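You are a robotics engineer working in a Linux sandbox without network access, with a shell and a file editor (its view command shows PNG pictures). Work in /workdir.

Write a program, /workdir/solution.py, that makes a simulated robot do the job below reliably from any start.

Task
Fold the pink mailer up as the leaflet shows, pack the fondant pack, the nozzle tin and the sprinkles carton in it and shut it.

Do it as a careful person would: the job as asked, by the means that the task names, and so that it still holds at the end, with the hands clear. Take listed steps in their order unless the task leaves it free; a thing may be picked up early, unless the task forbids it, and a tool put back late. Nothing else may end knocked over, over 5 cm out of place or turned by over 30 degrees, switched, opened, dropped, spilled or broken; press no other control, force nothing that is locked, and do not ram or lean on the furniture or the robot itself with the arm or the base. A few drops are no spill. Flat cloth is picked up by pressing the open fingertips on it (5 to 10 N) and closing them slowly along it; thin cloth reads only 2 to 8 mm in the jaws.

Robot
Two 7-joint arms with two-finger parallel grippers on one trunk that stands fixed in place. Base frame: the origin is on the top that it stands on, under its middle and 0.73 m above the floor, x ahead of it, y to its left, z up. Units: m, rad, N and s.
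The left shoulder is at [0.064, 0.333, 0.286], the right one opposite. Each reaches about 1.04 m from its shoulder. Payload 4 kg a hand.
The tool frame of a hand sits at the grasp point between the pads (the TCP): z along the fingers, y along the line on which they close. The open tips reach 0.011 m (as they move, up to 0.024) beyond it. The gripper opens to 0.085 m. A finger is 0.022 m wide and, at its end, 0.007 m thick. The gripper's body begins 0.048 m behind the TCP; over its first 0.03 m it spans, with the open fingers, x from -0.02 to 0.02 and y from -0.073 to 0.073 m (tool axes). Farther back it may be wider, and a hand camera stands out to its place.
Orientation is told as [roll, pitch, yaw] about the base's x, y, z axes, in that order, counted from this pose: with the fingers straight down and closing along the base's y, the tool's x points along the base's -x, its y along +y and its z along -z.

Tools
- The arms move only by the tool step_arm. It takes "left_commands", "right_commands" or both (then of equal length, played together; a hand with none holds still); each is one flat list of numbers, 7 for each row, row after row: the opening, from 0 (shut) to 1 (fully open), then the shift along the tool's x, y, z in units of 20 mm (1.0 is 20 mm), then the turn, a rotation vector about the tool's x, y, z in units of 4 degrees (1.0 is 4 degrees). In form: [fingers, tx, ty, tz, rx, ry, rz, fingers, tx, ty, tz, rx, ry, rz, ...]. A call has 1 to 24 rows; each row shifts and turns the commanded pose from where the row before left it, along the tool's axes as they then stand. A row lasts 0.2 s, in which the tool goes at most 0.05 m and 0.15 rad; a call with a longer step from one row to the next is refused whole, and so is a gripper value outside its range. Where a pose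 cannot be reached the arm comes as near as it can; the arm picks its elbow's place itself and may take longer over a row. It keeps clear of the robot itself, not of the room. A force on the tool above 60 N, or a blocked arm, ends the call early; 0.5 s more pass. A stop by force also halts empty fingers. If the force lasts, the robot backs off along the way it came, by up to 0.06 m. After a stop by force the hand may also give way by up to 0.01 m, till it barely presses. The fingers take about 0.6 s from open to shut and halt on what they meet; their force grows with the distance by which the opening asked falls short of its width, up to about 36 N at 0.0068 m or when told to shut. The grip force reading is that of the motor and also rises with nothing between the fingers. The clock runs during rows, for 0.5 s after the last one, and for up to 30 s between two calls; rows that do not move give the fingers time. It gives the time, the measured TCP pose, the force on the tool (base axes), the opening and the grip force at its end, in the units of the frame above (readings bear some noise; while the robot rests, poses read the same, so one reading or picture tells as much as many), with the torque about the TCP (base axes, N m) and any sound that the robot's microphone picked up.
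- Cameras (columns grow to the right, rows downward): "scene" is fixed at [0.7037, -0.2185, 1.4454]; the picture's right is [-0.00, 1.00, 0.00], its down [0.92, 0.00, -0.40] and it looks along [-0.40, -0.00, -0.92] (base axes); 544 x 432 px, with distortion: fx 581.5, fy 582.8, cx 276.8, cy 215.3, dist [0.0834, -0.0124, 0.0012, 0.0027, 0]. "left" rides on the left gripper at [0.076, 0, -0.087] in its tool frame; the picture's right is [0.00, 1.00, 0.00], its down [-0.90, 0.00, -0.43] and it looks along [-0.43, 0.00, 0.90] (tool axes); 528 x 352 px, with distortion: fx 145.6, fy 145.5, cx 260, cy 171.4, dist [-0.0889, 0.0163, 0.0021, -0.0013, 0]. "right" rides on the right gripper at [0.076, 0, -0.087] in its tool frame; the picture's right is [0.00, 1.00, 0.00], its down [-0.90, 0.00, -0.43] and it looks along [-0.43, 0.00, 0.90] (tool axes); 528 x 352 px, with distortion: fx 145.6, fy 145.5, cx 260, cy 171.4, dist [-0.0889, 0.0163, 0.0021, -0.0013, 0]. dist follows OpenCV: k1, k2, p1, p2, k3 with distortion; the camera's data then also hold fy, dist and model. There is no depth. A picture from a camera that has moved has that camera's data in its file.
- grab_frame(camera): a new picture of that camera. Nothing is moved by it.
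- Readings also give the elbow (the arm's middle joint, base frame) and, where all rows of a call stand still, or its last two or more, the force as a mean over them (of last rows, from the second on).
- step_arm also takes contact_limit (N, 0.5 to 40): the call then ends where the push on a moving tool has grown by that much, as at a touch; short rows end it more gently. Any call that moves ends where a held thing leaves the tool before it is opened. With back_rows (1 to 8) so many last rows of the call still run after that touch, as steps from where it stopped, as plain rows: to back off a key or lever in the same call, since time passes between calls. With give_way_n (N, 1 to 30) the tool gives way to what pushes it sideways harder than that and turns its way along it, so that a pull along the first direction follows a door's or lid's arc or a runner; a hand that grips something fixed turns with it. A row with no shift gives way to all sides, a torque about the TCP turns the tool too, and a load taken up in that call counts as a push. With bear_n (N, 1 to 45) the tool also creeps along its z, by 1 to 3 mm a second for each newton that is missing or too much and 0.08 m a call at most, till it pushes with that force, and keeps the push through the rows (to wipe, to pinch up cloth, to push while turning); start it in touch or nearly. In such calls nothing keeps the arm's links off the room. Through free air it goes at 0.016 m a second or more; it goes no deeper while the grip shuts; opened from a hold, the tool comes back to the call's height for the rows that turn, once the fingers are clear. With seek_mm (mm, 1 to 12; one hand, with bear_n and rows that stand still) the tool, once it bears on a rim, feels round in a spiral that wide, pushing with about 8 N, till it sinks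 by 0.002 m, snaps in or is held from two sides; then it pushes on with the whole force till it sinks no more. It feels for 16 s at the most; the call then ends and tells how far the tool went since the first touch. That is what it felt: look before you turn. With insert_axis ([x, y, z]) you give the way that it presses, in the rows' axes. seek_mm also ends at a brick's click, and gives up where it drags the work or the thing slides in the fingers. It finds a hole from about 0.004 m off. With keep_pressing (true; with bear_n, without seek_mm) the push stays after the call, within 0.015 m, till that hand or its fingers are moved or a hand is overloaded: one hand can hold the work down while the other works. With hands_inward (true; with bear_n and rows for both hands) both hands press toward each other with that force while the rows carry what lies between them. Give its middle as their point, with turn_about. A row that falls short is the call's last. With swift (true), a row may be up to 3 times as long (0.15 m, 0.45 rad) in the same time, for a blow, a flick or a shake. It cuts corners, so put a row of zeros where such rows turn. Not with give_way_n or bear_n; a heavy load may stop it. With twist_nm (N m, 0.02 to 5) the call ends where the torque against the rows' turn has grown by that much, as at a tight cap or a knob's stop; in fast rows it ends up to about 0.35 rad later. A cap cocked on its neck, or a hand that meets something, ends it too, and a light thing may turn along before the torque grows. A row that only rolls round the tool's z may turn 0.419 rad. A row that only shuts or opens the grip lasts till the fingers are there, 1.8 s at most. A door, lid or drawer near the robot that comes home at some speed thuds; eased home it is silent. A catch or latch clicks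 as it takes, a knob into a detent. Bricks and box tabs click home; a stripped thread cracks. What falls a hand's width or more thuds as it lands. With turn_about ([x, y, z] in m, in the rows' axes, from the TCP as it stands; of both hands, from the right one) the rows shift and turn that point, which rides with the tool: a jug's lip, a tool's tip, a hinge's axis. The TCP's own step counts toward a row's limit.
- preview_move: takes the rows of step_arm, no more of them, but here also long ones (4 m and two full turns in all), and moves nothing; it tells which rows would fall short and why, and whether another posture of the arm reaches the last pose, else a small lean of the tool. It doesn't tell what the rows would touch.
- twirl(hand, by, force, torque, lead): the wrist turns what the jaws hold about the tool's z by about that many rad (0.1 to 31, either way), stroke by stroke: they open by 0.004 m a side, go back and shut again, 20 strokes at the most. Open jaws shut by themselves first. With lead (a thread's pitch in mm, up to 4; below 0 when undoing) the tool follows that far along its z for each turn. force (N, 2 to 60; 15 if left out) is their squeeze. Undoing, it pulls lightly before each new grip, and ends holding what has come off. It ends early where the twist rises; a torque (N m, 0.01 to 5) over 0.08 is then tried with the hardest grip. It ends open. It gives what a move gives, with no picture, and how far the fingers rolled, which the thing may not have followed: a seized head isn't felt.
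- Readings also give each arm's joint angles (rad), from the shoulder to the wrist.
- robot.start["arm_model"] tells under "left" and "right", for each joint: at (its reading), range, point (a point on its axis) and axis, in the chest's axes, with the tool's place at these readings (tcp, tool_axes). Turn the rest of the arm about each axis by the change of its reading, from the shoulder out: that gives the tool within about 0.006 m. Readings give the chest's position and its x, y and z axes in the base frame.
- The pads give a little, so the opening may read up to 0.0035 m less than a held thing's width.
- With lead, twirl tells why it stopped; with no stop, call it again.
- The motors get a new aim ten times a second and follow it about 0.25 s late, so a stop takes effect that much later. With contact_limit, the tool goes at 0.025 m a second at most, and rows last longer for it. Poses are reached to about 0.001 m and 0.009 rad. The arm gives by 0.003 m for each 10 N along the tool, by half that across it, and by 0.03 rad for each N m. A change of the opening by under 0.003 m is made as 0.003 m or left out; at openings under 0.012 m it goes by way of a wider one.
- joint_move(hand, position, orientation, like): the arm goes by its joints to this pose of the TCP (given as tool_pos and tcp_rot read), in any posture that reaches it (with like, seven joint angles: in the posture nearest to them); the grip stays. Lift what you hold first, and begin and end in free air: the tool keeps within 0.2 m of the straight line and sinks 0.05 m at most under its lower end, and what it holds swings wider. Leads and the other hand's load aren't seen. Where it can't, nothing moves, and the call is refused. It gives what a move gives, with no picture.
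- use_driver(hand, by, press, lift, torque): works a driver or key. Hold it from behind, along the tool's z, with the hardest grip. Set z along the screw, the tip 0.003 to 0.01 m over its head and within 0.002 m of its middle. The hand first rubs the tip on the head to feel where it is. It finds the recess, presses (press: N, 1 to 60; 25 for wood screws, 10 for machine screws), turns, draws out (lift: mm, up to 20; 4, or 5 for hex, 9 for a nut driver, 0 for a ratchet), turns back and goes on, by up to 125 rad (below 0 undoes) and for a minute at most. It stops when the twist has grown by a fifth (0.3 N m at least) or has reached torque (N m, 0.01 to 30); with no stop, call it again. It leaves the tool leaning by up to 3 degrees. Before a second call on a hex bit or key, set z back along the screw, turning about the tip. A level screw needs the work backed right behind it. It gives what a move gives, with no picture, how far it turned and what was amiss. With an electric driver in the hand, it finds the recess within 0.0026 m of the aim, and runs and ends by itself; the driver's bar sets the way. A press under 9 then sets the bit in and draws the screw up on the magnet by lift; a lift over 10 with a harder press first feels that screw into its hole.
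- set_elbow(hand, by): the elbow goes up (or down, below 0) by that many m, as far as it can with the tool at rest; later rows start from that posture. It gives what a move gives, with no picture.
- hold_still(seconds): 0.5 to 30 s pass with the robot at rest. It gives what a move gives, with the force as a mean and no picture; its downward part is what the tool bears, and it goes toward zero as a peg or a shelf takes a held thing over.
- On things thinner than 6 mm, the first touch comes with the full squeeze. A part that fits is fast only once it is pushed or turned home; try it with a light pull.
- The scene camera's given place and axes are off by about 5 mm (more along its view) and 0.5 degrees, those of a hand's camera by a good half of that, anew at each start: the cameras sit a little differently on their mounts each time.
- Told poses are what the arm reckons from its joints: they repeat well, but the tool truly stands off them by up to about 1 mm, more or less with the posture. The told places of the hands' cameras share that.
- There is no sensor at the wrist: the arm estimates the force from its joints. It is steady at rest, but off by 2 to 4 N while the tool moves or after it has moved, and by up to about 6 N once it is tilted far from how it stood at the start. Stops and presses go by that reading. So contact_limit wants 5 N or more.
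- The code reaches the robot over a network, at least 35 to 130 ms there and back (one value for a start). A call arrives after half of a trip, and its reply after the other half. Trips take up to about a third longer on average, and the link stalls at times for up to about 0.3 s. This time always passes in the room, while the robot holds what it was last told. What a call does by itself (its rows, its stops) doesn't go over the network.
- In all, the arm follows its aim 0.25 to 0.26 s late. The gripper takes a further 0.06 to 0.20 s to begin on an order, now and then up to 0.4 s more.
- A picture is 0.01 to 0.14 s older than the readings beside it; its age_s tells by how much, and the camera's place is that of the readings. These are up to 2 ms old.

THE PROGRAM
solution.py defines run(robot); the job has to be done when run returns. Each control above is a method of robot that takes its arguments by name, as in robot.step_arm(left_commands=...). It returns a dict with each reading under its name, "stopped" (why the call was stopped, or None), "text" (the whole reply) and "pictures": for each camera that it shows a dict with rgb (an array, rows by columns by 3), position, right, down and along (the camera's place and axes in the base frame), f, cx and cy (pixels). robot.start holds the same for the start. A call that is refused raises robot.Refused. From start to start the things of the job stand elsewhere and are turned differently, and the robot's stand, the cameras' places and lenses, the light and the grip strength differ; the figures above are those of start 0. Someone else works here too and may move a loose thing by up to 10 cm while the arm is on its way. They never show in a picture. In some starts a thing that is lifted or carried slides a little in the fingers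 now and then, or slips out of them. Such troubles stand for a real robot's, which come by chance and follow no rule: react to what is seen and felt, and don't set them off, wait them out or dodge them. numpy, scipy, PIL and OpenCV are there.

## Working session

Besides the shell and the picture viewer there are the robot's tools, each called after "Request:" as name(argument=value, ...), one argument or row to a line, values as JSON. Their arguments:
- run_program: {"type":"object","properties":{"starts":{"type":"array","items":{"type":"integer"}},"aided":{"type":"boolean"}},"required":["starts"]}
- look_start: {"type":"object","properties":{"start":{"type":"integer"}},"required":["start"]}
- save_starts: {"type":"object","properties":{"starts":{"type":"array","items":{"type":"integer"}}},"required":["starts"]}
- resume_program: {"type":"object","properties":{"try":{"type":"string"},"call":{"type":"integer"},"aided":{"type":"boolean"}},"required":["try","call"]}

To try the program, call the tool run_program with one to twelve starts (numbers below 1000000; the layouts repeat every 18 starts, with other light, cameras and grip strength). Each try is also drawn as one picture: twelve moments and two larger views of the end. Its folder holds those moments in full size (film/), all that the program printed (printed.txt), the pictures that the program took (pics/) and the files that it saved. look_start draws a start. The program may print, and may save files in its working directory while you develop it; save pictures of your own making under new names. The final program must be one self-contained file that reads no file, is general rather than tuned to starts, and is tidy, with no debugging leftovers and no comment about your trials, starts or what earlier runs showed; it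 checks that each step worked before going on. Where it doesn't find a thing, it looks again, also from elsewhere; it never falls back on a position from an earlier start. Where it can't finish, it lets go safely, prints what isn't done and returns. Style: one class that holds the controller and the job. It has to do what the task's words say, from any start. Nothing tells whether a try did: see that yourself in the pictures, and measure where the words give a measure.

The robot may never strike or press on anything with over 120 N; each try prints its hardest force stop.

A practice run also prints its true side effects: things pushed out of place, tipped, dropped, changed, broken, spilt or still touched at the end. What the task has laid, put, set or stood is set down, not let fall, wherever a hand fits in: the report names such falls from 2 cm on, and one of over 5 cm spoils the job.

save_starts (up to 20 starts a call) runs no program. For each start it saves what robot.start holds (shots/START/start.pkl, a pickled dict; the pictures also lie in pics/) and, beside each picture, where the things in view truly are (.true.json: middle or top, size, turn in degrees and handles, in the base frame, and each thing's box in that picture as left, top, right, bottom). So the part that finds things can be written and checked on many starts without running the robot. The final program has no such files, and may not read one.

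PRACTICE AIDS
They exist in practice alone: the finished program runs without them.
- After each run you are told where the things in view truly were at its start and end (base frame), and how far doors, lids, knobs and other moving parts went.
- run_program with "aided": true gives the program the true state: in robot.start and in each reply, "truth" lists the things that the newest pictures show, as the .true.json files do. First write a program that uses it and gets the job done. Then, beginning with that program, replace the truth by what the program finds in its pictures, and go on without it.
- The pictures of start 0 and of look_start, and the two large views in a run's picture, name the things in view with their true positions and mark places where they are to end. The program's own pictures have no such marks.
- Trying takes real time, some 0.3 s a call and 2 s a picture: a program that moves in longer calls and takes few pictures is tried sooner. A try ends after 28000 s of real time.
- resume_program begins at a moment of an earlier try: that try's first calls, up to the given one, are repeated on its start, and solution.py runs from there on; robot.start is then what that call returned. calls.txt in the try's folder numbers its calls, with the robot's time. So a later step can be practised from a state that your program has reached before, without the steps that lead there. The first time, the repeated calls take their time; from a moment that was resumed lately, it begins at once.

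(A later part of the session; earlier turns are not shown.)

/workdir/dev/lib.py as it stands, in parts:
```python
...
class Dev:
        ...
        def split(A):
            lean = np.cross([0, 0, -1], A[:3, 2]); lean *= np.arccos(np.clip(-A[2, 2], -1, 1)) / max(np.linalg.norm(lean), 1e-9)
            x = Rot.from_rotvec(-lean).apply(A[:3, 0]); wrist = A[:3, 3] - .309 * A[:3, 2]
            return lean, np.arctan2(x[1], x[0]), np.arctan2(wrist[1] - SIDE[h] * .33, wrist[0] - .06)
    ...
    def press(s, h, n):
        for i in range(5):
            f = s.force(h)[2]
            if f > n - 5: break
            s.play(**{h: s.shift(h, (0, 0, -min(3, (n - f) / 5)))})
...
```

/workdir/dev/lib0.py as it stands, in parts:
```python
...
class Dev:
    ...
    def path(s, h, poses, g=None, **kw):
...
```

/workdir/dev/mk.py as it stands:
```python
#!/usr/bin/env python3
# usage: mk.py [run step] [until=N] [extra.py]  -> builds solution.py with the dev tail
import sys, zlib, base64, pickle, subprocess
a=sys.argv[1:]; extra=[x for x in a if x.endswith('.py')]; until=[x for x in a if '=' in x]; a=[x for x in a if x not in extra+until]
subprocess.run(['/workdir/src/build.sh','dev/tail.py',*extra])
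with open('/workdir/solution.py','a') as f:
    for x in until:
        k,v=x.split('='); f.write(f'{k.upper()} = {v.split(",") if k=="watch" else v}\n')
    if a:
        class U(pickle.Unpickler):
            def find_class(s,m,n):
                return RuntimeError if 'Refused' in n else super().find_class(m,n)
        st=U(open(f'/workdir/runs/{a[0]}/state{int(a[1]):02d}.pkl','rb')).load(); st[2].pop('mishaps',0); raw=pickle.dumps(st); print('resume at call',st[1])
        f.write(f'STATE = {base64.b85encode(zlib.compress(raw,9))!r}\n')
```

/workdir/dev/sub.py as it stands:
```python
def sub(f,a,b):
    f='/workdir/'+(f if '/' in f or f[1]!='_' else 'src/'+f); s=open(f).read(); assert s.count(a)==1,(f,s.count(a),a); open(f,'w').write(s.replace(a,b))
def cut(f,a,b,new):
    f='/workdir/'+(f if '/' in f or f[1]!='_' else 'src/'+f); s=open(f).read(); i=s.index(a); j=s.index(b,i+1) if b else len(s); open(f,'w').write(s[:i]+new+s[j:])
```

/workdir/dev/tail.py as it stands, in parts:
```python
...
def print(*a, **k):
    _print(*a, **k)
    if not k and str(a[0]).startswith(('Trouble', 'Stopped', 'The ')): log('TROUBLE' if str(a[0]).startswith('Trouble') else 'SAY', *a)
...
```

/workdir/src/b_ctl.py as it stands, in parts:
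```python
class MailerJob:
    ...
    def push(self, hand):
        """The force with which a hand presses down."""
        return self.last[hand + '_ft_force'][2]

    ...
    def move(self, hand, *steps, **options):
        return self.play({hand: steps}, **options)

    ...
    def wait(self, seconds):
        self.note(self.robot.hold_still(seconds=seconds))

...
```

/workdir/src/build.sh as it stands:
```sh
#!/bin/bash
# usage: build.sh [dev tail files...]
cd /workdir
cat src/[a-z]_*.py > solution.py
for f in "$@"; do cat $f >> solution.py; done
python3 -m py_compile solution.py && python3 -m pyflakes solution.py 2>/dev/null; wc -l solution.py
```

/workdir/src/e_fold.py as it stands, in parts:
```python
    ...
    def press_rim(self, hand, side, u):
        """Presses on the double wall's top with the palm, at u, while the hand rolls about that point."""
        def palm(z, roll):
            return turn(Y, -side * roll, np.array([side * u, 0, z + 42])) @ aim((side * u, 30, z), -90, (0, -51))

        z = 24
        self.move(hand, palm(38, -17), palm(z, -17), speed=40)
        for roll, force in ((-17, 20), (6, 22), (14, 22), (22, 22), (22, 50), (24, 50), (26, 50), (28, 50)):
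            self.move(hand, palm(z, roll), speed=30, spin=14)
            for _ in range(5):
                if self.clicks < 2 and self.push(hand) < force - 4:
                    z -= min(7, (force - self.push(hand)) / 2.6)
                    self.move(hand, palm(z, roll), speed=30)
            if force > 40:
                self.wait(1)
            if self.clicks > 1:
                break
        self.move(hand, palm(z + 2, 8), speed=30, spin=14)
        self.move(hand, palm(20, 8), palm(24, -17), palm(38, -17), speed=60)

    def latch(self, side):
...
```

```bash
cd /workdir; python3 - <<'E'
import sys; sys.path.insert(0,'dev')
from sub import *
sub('e_fold.py','''        z = 24
        self.move(hand, palm(38, -17), palm(z, -17), speed=40)
        for roll, force in ((-17, 20), (6, 22), (14, 22), (22, 22), (22, 50), (24, 50), (26, 50), (28, 50)):
            self.move(hand, palm(z, roll), speed=30, spin=14)
            for _ in range(5):
                if self.clicks < 2 and self.push(hand) < force - 4:
                    z -= min(7, (force - self.push(hand)) / 2.6)
                    self.move(hand, palm(z, roll), speed=30)
            if force > 40:
                self.wait(1)
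            if self.clicks > 1:
                break
        self.move(hand, palm(z + 2, 8), speed=30, spin=14)
''','''        def press(z, roll, force, till_click=True):
            self.move(hand, palm(z, roll), speed=30, spin=14)
            for _ in range(5):
                if self.push(hand) < force - 4 and not (till_click and self.clicks > 1):
                    z -= min(7, (force - self.push(hand)) / 2.6)
                    self.move(hand, palm(z, roll), speed=30)
            if force > 40:
                self.wait(1)
            return z

        level = 24
        self.move(hand, palm(38, -17), palm(level, -17), speed=40)
        for stage in ((-17, 20), (6, 22), (14, 22), (22, 22), (22, 50), (24, 50), (26, 50), (28, 50)):
            if self.clicks < 2:
                level = press(level, *stage)
        self.move(hand, palm(level + 2, 8), speed=30, spin=14)
        if self.clicks > 1:
            self.move(hand, palm(30, 8), speed=40)
            press(17, 8, 42, till_click=False)
''')
sub('e_fold.py','''        """Presses on the double wall's top with the palm, at u, while the hand rolls about that point."""''',
'''        """Presses on the double wall's top with the palm, at u, while the hand rolls about that point.

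        Once the tabs are home, a fresh press from straight above sets the top level.
        """''')
E
grep -B9 -A4 "TROUBLE" runs/076_start114/log.txt | cut -c1-250 | head -40; grep -B9 -A4 "TROUBLE" runs/076_start112/log.txt | cut -c1-250 | head -60; grep -h "TROUBLE" runs/07[2-6]*/log.txt | cut -c1-130 | sed 's/[0-9.]\+/#/g' | sort | uniq -c | sort -rn
```

```text
   c88 t154 travel:339<approach |L [26 12 75] g49 F[0 2 1] |R [  24 -128   70] g0 F[2 3 0] 
 LOOK locate:1724<look<approach lr d0.2 m0.001 cpu0.1 t154 v28 at[315.9  -1.2 -81.7] err[-0.1 -1.2 -0.3]
   c91 t156 bear_down:1167<begin |L [26 13 10] g49 F[0 2 0] 
   c92 t156 bear_down:1168<begin |L [26 13  6] g50 F[-3 -1 16] 
   c93 t157 lift:342<bear_down |L [27 13  5] g51 F[-5 -2 23] 
   c94 t158 lift:342<bear_down |L [27 13  5] g51 F[-4 -3 26] 
   c95 t159 lift:342<bear_down |L [27 13  5] g51 F[-5 -3 29] 
   c96 t160 begin:1186 |L [27 13  5] g51 F[-4 -3 29] |R [  25 -129    7] g0 F[1 1 1] 
   c97 t162 fold_front:1205 |L [29 14  6] g41 F[1 2 5] |R [  25 -119    0] g0 F[1 3 2] ['row 6 (left hand): the force on the tool passed its limit at 60 N (the readings are from after the stop)']
TROUBLE Trouble while folding the front wall: stopped in row 6 (left hand): the force on the tool passed its limit at 60 N (the readings are from after the stop); the commanded pose is now the measured one.
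   c98 t164 grip:279 |L [27 14  6] g51 F[0 2 3] |R [  25 -119    1] g30 F[1 0 0] 
   c99 t165 withdraw:365 |L [27 22 49] g51 F[0 2 2] |R [  24 -118    1] g30 F[1 2 0] 
   c100 t167 travel:339 |L [ 27  22 128] g51 F[0 2 1] |R [  25 -119    1] g30 F[1 2 0] 
   c101 t168 withdraw:365 |L [ 27  22 128] g51 F[0 2 1] |R [  25 -119   46] g30 F[1 2 0] 
   c145 t233 fold_back_ear:1288 |L [34 62  4] g71 F[ 4  2 25] |R [-156   79    2] g0 F[-18  -4  10] 
   c146 t237 fold_back_ear:1289 |L [35 62  4] g71 F[ 5  2 24] |R [-74  78  21] g0 F[-2 -1  0] 
   c147 t240 wait:287<fold_back_ear |L [35 62  4] g71 F[ 5  2 24] 
   c148 t242 fold_back_ear:1291 |L [35 62  4] g71 F[ 5  2 24] |R [-126   79   81] g0 F[-1 -1 -3] 
 LOOK locate:1724<look<confirm lrs d0.1 m0.014 cpu0.2 t242 v51 at[303.5  -7.3  91.5] err[0.5 0.7 0.4] baea-=86/86
 GAUGE baea- 86
   c152 t245 travel:339<fold_inner |L [33 61  4] g71 F[ 5  2 24] |R [-239    6   82] g0 F[-1  0 -1] 
   c153 t247 fold_inner:1298 |L [33 61  4] g71 F[ 5  2 24] |R [-238    6    9] g0 F[ 0  0 -1] 
   c154 t249 fold_inner:1299 |L [33 61  6] g76 F[-1  1  1] |R [-229    6    1] g0 F[0 0 0] ['row 5 (left hand): the force on the tool passed its limit at 60 N (the readings are from after the stop)']
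TROUBLE Trouble while creasing the flaps of an end: stopped in row 5 (left hand): the force on the tool passed its limit at 60 N (the readings are from after the stop); the commanded pose is now the measured one.
   c155 t250 grip:279 |L [34 62  5] g68 F[2 1 4] |R [-229    6    1] g30 F[-3  0  1] 
   c156 t251 withdraw:365 |L [39 62 48] g68 F[-1  1 -1] |R [-229    6    2] g30 F[-2  0  1] 
   c157 t253 travel:339 |L [ 39  62 133] g68 F[ 0  1 -1] 
   c158 t254 withdraw:365 |R [-223    6   46] g30 F[ 0 -1 -2] 
     10 TROUBLE Trouble while rolling a side wall in: stopped in row # (left hand): the arm was blocked (upper arm on something outside); 
     10 TROUBLE Trouble while packing the fondant pack: the mailer cannot be made out#
      8 TROUBLE Trouble while packing the fondant pack: the fondant pack lies against a wall of the mailer#
      7 TROUBLE Trouble while packing the sprinkles carton: there is no way to pack the sprinkles carton#
      7 TROUBLE Trouble while moving the sprinkles carton aside: there is no way to move the sprinkles carton#
      7 TROUBLE Trouble while moving the sprinkles carton aside: the sprinkles carton is not where it was#
      6 TROUBLE Trouble while tucking the lid in: out of reach, approached as far as the arm can: row # (row #: the arm would meet the rob
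      6 TROUBLE Trouble while creasing the ears and inner wall of an end: the front ear is stuck#
      5 TROUBLE Trouble while packing the fondant pack: the fondant pack is not where it was#
      5 TROUBLE Trouble while creasing the ears and inner wall of an end: stopped in row # (right hand): the force on the tool passed its 
      4 TROUBLE Trouble while packing the nozzle tin: injected drop#
      4 TROUBLE Trouble while folding the front wall: stopped in row # (right hand): the force on the tool passed its limit at # N (the r
      3 TROUBLE Trouble while rolling a side wall in: the outer wall does not rise with the finger#
      3 TROUBLE Trouble while rolling a side wall in: the mailer has moved#
      3 TROUBLE Trouble while rolling a side wall in: out of reach, approached as far as the arm can: row # (row #: joint # at its end (# 
      3 TROUBLE Trouble while packing the sprinkles carton: injected drop#
      3 TROUBLE Trouble while moving the sprinkles carton aside: out of reach, approached as far as the arm can: row # (row #: the arm w
      3 TROUBLE Trouble while moving the nozzle tin aside: the nozzle tin is not where it was#
      2 TROUBLE Trouble while packing the sprinkles carton: the sprinkles carton lies against a wall of the mailer#
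      2 TROUBLE Trouble while packing the sprinkles carton: the sprinkles carton is not where it was#
      2 TROUBLE Trouble while packing the fondant pack: injected drop#
      2 TROUBLE Trouble while moving the sprinkles carton aside: stopped in row # (left hand): the held thing left the tool; the commanded
      2 TROUBLE Trouble while locking the first end: rolling a side wall in keeps failing#
      2 TROUBLE Trouble while folding the front wall: stopped in row # (left hand): the force on the tool passed its limit at # N (the re
      1 TROUBLE Trouble while tucking the lid in: the fold lid rests at # degrees#
      1 TROUBLE Trouble while rolling a side wall in: stopped in row # (right hand): the force on the tool passed its limit at # N (the r
      1 TROUBLE Trouble while pressing the tabs home: stopped in row # (left hand): the force on the tool passed its limit at # N (the re
      1 TROUBLE Trouble while packing the nozzle tin: the nozzle tin is not where it was#
      1 TROUBLE Trouble while packing the nozzle tin: stopped in row # (right hand): the held thing left the tool; the commanded pose is n
      1 TROUBLE Trouble while packing the nozzle tin: stopped in row # (left hand): the held thing left the tool; the commanded pose is no
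      1 TROUBLE Trouble while packing the nozzle tin: stopped in row # (left hand): the held thing left the tool; the commanded pose is n
      1 TROUBLE Trouble while moving the sprinkles carton aside: stopped in row # (right hand): the held thing left the tool; the commande
      1 TROUBLE Trouble while moving the nozzle tin aside: stopped in row # (right hand): the held thing left the tool; the commanded pose
      1 TROUBLE Trouble while moving the nozzle tin aside: stopped in row # (left hand): the held thing left the tool; the commanded pose 
      1 TROUBLE Trouble while locking the first end: the fingers missed the card#
      1 TROUBLE Trouble while locking the first end: out of reach, approached as far as the arm can: row # (row #: joint # at its end (# i
      1 TROUBLE Trouble while folding the front wall: the fold front rests at # degrees#
      1 TROUBLE Trouble while creasing the flaps of an end: stopped in row # (left hand): the force on the tool passed its limit at # N (
      1 TROUBLE Trouble while creasing the ears and inner wall of an end: the fold ('inner', #) rests at -# degrees#
      1 TROUBLE Trouble while creasing the ears and inner wall of an end: stopped in row # (left hand): the force on the tool passed its l
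```

```bash
cd /workdir; cat runs/076_start112/printed.txt | head; grep -l "60 N" runs/07[0-9]*/log.txt runs/06*/log.txt | head -30; for f in $(grep -l "60 N" runs/07[3-6]*/log.txt); do echo $f; grep -B3 "passed its limit" $f | grep -v TROUBLE | cut -c1-150 | head -8; done
```

```text
Trouble while creasing the flaps of an end: stopped in row 5 (left hand): the force on the tool passed its limit at 60 N (the readings are from after the stop); the commanded pose is now the measured one.
The mailer is folded, packed and shut.
end 495 785.9
runs/072_start57/log.txt
runs/072_start59/log.txt
runs/072_start63/log.txt
runs/073_start63/log.txt
runs/073_start77/log.txt
runs/073_start78/log.txt
runs/074_start81/log.txt
runs/074_start88/log.txt
runs/076_start112/log.txt
runs/076_start114/log.txt
runs/060_start6/log.txt
runs/062_start18/log.txt
runs/062_start21/log.txt
runs/062_start27/log.txt
runs/065_start40/log.txt
runs/065_start42/log.txt
runs/065_start44/log.txt
runs/065_start48/log.txt
runs/065_start52/log.txt
runs/073_start63/log.txt
   c95 t148 lift:324<bear_down |R [-6 62  6] g70 F[ 3 -3 23] 
   c96 t149 lift:324<bear_down |R [-6 62  6] g70 F[ 3 -4 25] 
   c97 t150 begin:1095 |L [ -26 -128    9] g0 F[-1  0  0] |R [-6 62  6] g70 F[ 3 -4 25] 
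   c98 t151 finish:1098 |L [ -26 -117   12] g0 F[0 0 0] |R [-6 63  7] g68 F[ 2 -1  5] ['row 2 (right hand): the force on the tool passed its limit at 
runs/073_start77/log.txt
runs/073_start78/log.txt
 GAUGE baea+ 85
   c160 t264 travel:321<fold_inner |L [239   5  82] g0 F[0 0 0] |R [-34  60   4] g71 F[-5  3 25] 
   c161 t265 fold_inner:1203 |L [239   6   9] g0 F[1 0 1] |R [-34  60   4] g71 F[-5  3 24] 
   c162 t267 fold_inner:1204 |L [231   6   1] g0 F[ 0 -1 -1] |R [-35  61   4] g68 F[-1  2  6] ['row 5 (right hand): the force on the tool passed its l
--
   c181 t293 travel:321<fold_inner |L [239   5  81] g0 F[ 0 -2  0] |R [-33  59   4] g71 F[-3  2 26] 
   c182 t294 fold_inner:1203 |L [239   5   8] g0 F[ 0 -1  0] |R [-33  59   4] g71 F[-2  2 26] 
   c183 t295 fold_inner:1204 |L [230   5   1] g0 F[18 -4  6] |R [-35  60   3] g72 F[-3  1 24] 
runs/074_start81/log.txt
   c76 t115 lift:331<bear_down SILLl243 q[  49   24  -24  130   20   30 -169] |R [-26  12   5] g52 F[ 4 -3 30] 
   c77 t117 begin:1134 |L [ -25 -129    8] g0 F[0 1 0] |R [-26  11   4] g52 F[ 4 -3 30] 
   c78 t118 fold_front:1153 |L [ -26 -118    1] g0 F[  2 -16   7] |R [-26  12   4] g52 F[ 3  4 29] 
   c79 t120 finish:1137 |L [ -26 -117    1] g0 F[-2  3  0] |R [-26  12   5] g49 F[0 0 3] ['row 3 (right hand): the force on the tool passed its limit 
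--
   c165 t256 fold_inner:1242 |L [239   6   9] g0 F[ 2 -3 -1] |R [-34  61   4] g71 F[-3  2 25] 
   c166 t257 fold_inner:1243 |L [227   5   1] g0 F[14 -4  0] |R [-34  61   4] g71 F[-3  2 25] 
   c167 t260 fold_inner:1244 |L [212   6  39] g0 F[14 -4  9] |R [-34  61   4] g71 F[-4  2 25] 
runs/074_start88/log.txt
 GAUGE baea+ 86
   c143 t228 travel:328<fold_inner |L [239   6  82] g0 F[-1  0  1] |R [-33  61   4] g72 F[-4  1 23] 
   c144 t230 fold_inner:1242 |L [240   6  10] g0 F[-2  0  1] |R [-33  61   4] g72 F[-4  1 23] 
   c145 t231 fold_inner:1243 |L [229   6   1] g0 F[-1  0 -1] |R [-33  61   5] g68 F[1 0 7] ['row 5 (right hand): the force on the tool passed its limi
runs/076_start112/log.txt
 GAUGE baea- 86
   c152 t245 travel:339<fold_inner |L [33 61  4] g71 F[ 5  2 24] |R [-239    6   82] g0 F[-1  0 -1] 
   c153 t247 fold_inner:1298 |L [33 61  4] g71 F[ 5  2 24] |R [-238    6    9] g0 F[ 0  0 -1] 
   c154 t249 fold_inner:1299 |L [33 61  6] g76 F[-1  1  1] |R [-229    6    1] g0 F[0 0 0] ['row 5 (left hand): the force on the tool passed its limit
runs/076_start114/log.txt
   c94 t158 lift:342<bear_down |L [27 13  5] g51 F[-4 -3 26] 
   c95 t159 lift:342<bear_down |L [27 13  5] g51 F[-5 -3 29] 
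   c96 t160 begin:1186 |L [27 13  5] g51 F[-4 -3 29] |R [  25 -129    7] g0 F[1 1 1] 
   c97 t162 fold_front:1205 |L [29 14  6] g41 F[1 2 5] |R [  25 -119    0] g0 F[1 3 2] ['row 6 (left hand): the force on the tool passed its limit at 
```

```bash
cd /workdir; cat > solution.py <<'E'
def run(robot):
    print([l for l in robot.start['text'].split('\n') if 'hard' in l or 'stop' in l])
E
```

```text
(no output)
```

Request:
resume_program(
  try="076_start114",
  call=97,
  aided=true,
)

```text
start 114: the program ran to its end; ended at 162 s after 0 calls; force stops 1, the hardest at 60 N; side effects: kit box is still touched; picture: runs/080_start114/film.png
truly, at the start (base frame, m): pink mailer middle [0.184, 0.091, 0.002], turned -82.0 degrees; fondant pack middle [0.296, 0.324, 0.012], turned 84.0 degrees; pink mailer inside top [0.188, 0.091, 0.003], turned -82.0 degrees; nozzle tin middle [0.014, -0.106, 0.011], turned -70.0 degrees; sprinkles carton middle [0.142, -0.21, 0.013], turned 62.0 degrees; pink mailer right lid wing middle [0.368, 0.001, 0.002], turned to 0.0 degrees (shut 90.0, open 0.0); leaflet middle [0.507, 0.492, 0.133], turned -88.0 degrees; pink mailer right back ear middle [0.284, -0.022, 0.002], turned to 0.0 degrees (shut 90.0, open 0.0); pink mailer lid middle [0.352, 0.114, 0.002], turned to -0.0 degrees (shut 90.0, open 0.0); pink mailer tuck flap middle [0.431, 0.124, 0.002], turned to -0.0 degrees (shut 90.0, open 0.0); pink mailer back wall middle [0.269, 0.102, 0.002], turned to -0.0 degrees (shut 90.0, open 0.0); pink mailer right outer wall middle [0.202, -0.041, 0.002], turned to -0.0 degrees (shut 90.0, open 0.0); pink mailer right wall top middle [0.206, -0.073, 0.002], turned to 0.0 degrees (shut 90.0,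 open 0.0); pink mailer right inner wall middle [0.21, -0.104, 0.002], turned to 0.0 degrees (shut 90.0, open 0.0); pink mailer left lid wing middle [0.337, 0.226, 0.002], turned to 0.0 degrees (shut 90.0, open 0.0); pink mailer right front ear middle [0.117, -0.044, 0.002], turned to -0.0 degrees (shut 90.0, open 0.0)
truly, at the end (base frame, m): pink mailer middle [0.319, 0.0, 0.002], turned -81.0 degrees; fondant pack middle [0.289, 0.331, 0.012], turned 0.0 degrees; pink mailer inside top [0.323, 0.0, 0.003], turned -81.0 degrees; nozzle tin middle [0.258, 0.405, 0.011], turned 0.0 degrees; sprinkles carton middle [0.29, -0.355, 0.013], turned 60.0 degrees; pink mailer front wall middle [0.235, -0.013, 0.002], turned to 0.2 degrees (shut 90.0, open 0.0); pink mailer back wall middle [0.404, 0.013, 0.002], turned to 0.1 degrees (shut 90.0, open 0.0); pink mailer right outer wall middle [0.339, -0.131, 0.002], turned to 0.1 degrees (shut 90.0, open 0.0); pink mailer right front ear middle [0.255, -0.136, 0.002], turned to 0.1 degrees (shut 90.0, open 0.0); pink mailer right back ear middle [0.421, -0.111, 0.002], turned to 0.3 degrees (shut 90.0, open 0.0); pink mailer right wall top middle [0.344, -0.163, 0.002], turned to 0.2 degrees (shut 90.0, open 0.0); pink mailer left front ear middle [0.217, 0.11, 0.002], turned to 0.3 degrees (shut 90.0, open 0.0); pink mailer lid middle [0.487, 0.025, 0.002], turned to -0.1 degrees (shut 90.0, open 0.0); pink mailer left outer wall middle [0.299, 0.131, 0.002], turned to 0.5 degrees (shut 90.0, open 0.0); pink mailer left back ear middle [0.384, 0.136, 0.002], turned to 0.7 degrees (shut 90.0, open 0.0); pink mailer right inner wall middle [0.349, -0.195, 0.002], turned to 0.1 degrees (shut 90.0, open 0.0)
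truly, parts that move: pink mailer right lid wing turns from 90 (shut) to 0 (open) degrees: 0 at the start, 0 to 0.3 on the way, 0.3 at the end; pink mailer right back ear turns from 90 (shut) to 0 (open) degrees: 0 at the start, 0 to 0.3 on the way, 0.3 at the end; pink mailer lid turns from 90 (shut) to 0 (open) degrees: -0 at the start, -0.1 to 0.1 on the way, -0.1 at the end; pink mailer tuck flap turns from 90 (shut) to 0 (open) degrees: -0 at the start, -0 to -0 on the way, 0 at the end; pink mailer back wall turns from 90 (shut) to 0 (open) degrees: -0 at the start, -0 to 0.1 on the way, 0.1 at the end; pink mailer right outer wall turns from 90 (shut) to 0 (open) degrees: -0 at the start, -0 to 0.1 on the way, 0.1 at the end; pink mailer right wall top turns from 90 (shut) to 0 (open) degrees: 0 at the start, 0 to 0.3 on the way, 0.2 at the end; pink mailer right inner wall turns from 90 (shut) to 0 (open) degrees: 0 at the start, 0 to 0.2 on the way, 0.1 at the end
['stops so far: 1, the hardest at 60 N', 'stopped in row 6 (left hand): the force on the tool passed its limit at 60 N (the readings are from after the stop); the commanded pose is now the measured one']
```

Request:
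resume_program(
  try="076_start112",
  call=154,
  aided=true,
)

```text
start 112: the program ran to its end; ended at 249 s after 0 calls; force stops 1, the hardest at 60 N; side effects: kit box is still touched; kit box back is still touched; picture: runs/081_start112/film.png
truly, at the start (base frame, m): pink mailer middle [0.198, -0.139, 0.002], turned 90.0 degrees; fondant pack middle [0.22, -0.449, 0.012], turned -144.0 degrees; pink mailer inside top [0.194, -0.139, 0.003], turned 90.0 degrees; nozzle tin middle [0.185, 0.181, 0.011], turned -123.0 degrees; sprinkles carton middle [0.206, 0.336, 0.013], turned -178.0 degrees; pink mailer left front ear middle [0.282, -0.263, 0.002], turned to -0.0 degrees (shut 90.0, open 0.0); pink mailer front wall middle [0.283, -0.139, 0.002], turned to 0.0 degrees (shut 90.0, open 0.0); pink mailer left wall top middle [0.198, -0.303, 0.002], turned to 0.0 degrees (shut 90.0, open 0.0); pink mailer left inner wall middle [0.198, -0.335, 0.002], turned to 0.0 degrees (shut 90.0, open 0.0); pink mailer left outer wall middle [0.198, -0.271, 0.002], turned to -0.0 degrees (shut 90.0, open 0.0); pink mailer right front ear middle [0.282, -0.014, 0.002], turned to -0.0 degrees (shut 90.0, open 0.0); pink mailer left back ear middle [0.113, -0.263, 0.002], turned to 0.0 degrees (shut 90.0, open 0.0); pink mailer right inner wall middle [0.197, 0.058, 0.002], turned to 0.0 degrees (shut 90.0, open 0.0); pink mailer right wall top middle [0.197, 0.026, 0.002], turned to 0.0 degrees (shut 90.0, open 0.0); pink mailer right outer wall middle [0.197, -0.006, 0.002], turned to -0.0 degrees (shut 90.0, open 0.0); pink mailer back wall middle [0.112, -0.139, 0.002], turned to -0.0 degrees (shut 90.0, open 0.0)
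truly, at the end (base frame, m): pink mailer middle [0.303, -0.005, 0.002], turned 91.0 degrees; fondant pack middle [0.22, -0.449, 0.012], turned -144.0 degrees; pink mailer inside top [0.299, -0.005, 0.003], turned 91.0 degrees; nozzle tin middle [0.291, 0.377, 0.011], turned -60.0 degrees; sprinkles carton middle [0.206, 0.336, 0.013], turned -178.0 degrees; pink mailer left inner wall middle [0.308, -0.201, 0.002], turned to 0.1 degrees (shut 90.0, open 0.0); pink mailer back wall middle [0.217, -0.007, 0.002], turned to -0.0 degrees (shut 90.0, open 0.0); pink mailer left wall top middle [0.307, -0.17, 0.002], turned to 0.1 degrees (shut 90.0, open 0.0); pink mailer right back ear middle [0.216, 0.095, 0.026], turned to 85.2 degrees (shut 90.0, open 0.0); pink mailer left outer wall middle [0.306, -0.137, 0.002], turned to 0.0 degrees (shut 90.0, open 0.0); pink mailer lid middle [0.133, -0.009, 0.002], turned to 0.0 degrees (shut 90.0, open 0.0); pink mailer right outer wall middle [0.299, 0.128, 0.002], turned to 0.8 degrees (shut 90.0, open 0.0); pink mailer right front ear middle [0.34, 0.098, 0.035], turned to 86.5 degrees (shut 90.0, open 0.0); pink mailer front wall middle [0.367, -0.003, 0.029], turned to 74.6 degrees (shut 90.0, open 0.0); pink mailer left front ear middle [0.345, -0.106, 0.035], turned to 85.8 degrees (shut 90.0, open 0.0); pink mailer left back ear middle [0.221, -0.109, 0.026], turned to 85.4 degrees (shut 90.0, open 0.0)
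truly, parts that move: pink mailer left front ear turns from 90 (shut) to 0 (open) degrees: -0 at the start, -0.9 to 151.8 on the way, 85.8 at the end; pink mailer front wall turns from 90 (shut) to 0 (open) degrees: 0 at the start, 0 to 140 on the way, 74.6 at the end; pink mailer left wall top turns from 90 (shut) to 0 (open) degrees: 0 at the start, -0.1 to 0.1 on the way, 0.1 at the end; pink mailer left inner wall turns from 90 (shut) to 0 (open) degrees: 0 at the start, -0.1 to 0.1 on the way, 0.1 at the end; pink mailer left outer wall turns from 90 (shut) to 0 (open) degrees: -0 at the start, -0 to 0.1 on the way, 0 at the end; pink mailer right front ear turns from 90 (shut) to 0 (open) degrees: -0 at the start, -10.7 to 152.3 on the way, 86.5 at the end; pink mailer left back ear turns from 90 (shut) to 0 (open) degrees: 0 at the start, 0 to 150.4 on the way, 85.4 at the end; pink mailer right inner wall turns from 90 (shut) to 0 (open) degrees: 0 at the start, 0 to 154.4 on the way, 88.3 at the end
['stops so far: 1, the hardest at 60 N', 'stopped in row 5 (left hand): the force on the tool passed its limit at 60 N (the readings are from after the stop); the commanded pose is now the measured one']
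```

```bash
cd /workdir; cat dev/x_drop.py; cat dev/x_nudge.py | head -30; python3 dev/mk.py; cd dev; (timeout 560 python3 mc.py 1000 1040 > /tmp/mcA.txt 2>&1 &) ; sleep 1; echo started
```

```text
def _take_along(s, poses):
    name, grasp = s.held; hand = grasp.hand
    rng = np.random.default_rng(int(np.asarray(s.robot.start['pictures']['scene']['rgb']).sum()))
    victim = ['nozzle tin', 'nozzle tin', 'sprinkles carton', 'fondant pack'][rng.integers(4)]; u = rng.uniform(75, 150)
    if name == victim and len(poses) == 2 and not hasattr(s, 'dropped') and 'put_in' in where():
        s.dropped = True; at = lambda u: s.box @ up(on_table(u * FLANK[hand], -3, -90), 74) @ grasp.hold
        log('INJECT drop', name, hand, round(u))
        s.move(hand, poses[0], at(u + 22), (at(u - 25), grasp.width + 12), base=WORLD, speed=120); s.held = None; s.grip({hand: grasp.width + 12})
        items(s); raise RuntimeError('injected drop')
    MailerJob.take_along(s, poses)
Dev.take_along = _take_along
def items(s):
    s.fresh = set()
    for c in CAMERAS:
        for t in s.robot.grab_frame(camera=c).get('truth') or []: s.T[t['name']] = t; s.fresh.add(t['name'])
    log(' ITEMS', *[f"{n[:3]}{carry(np.linalg.inv(s.box), 1000 * np.array(s.T[n]['centre'])).round().astype(int)}y{wrap(s.T[n].get('yaw', 0) - s.site[2]):.0f}" for n in ITEMS if n in s.fresh])
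def _sight(s, name, *a):
    p = MailerJob.sight(s, name, *a); log(' SIGHT', name, p); items(s); return p
Dev.sight = _sight
def _shut(s):
    if int(np.asarray(s.robot.start['pictures']['scene']['rgb']).sum()) % 3 == 0 and not hasattr(s, 'nudged'):
        s.nudged = True; log('INJECT nudge'); PLACES['odd'] = (188, -105, 77); s.nudge('odd'); del PLACES['odd']
    MailerJob.shut(s)
Dev.shut = _shut
1784 solution.py
started
```

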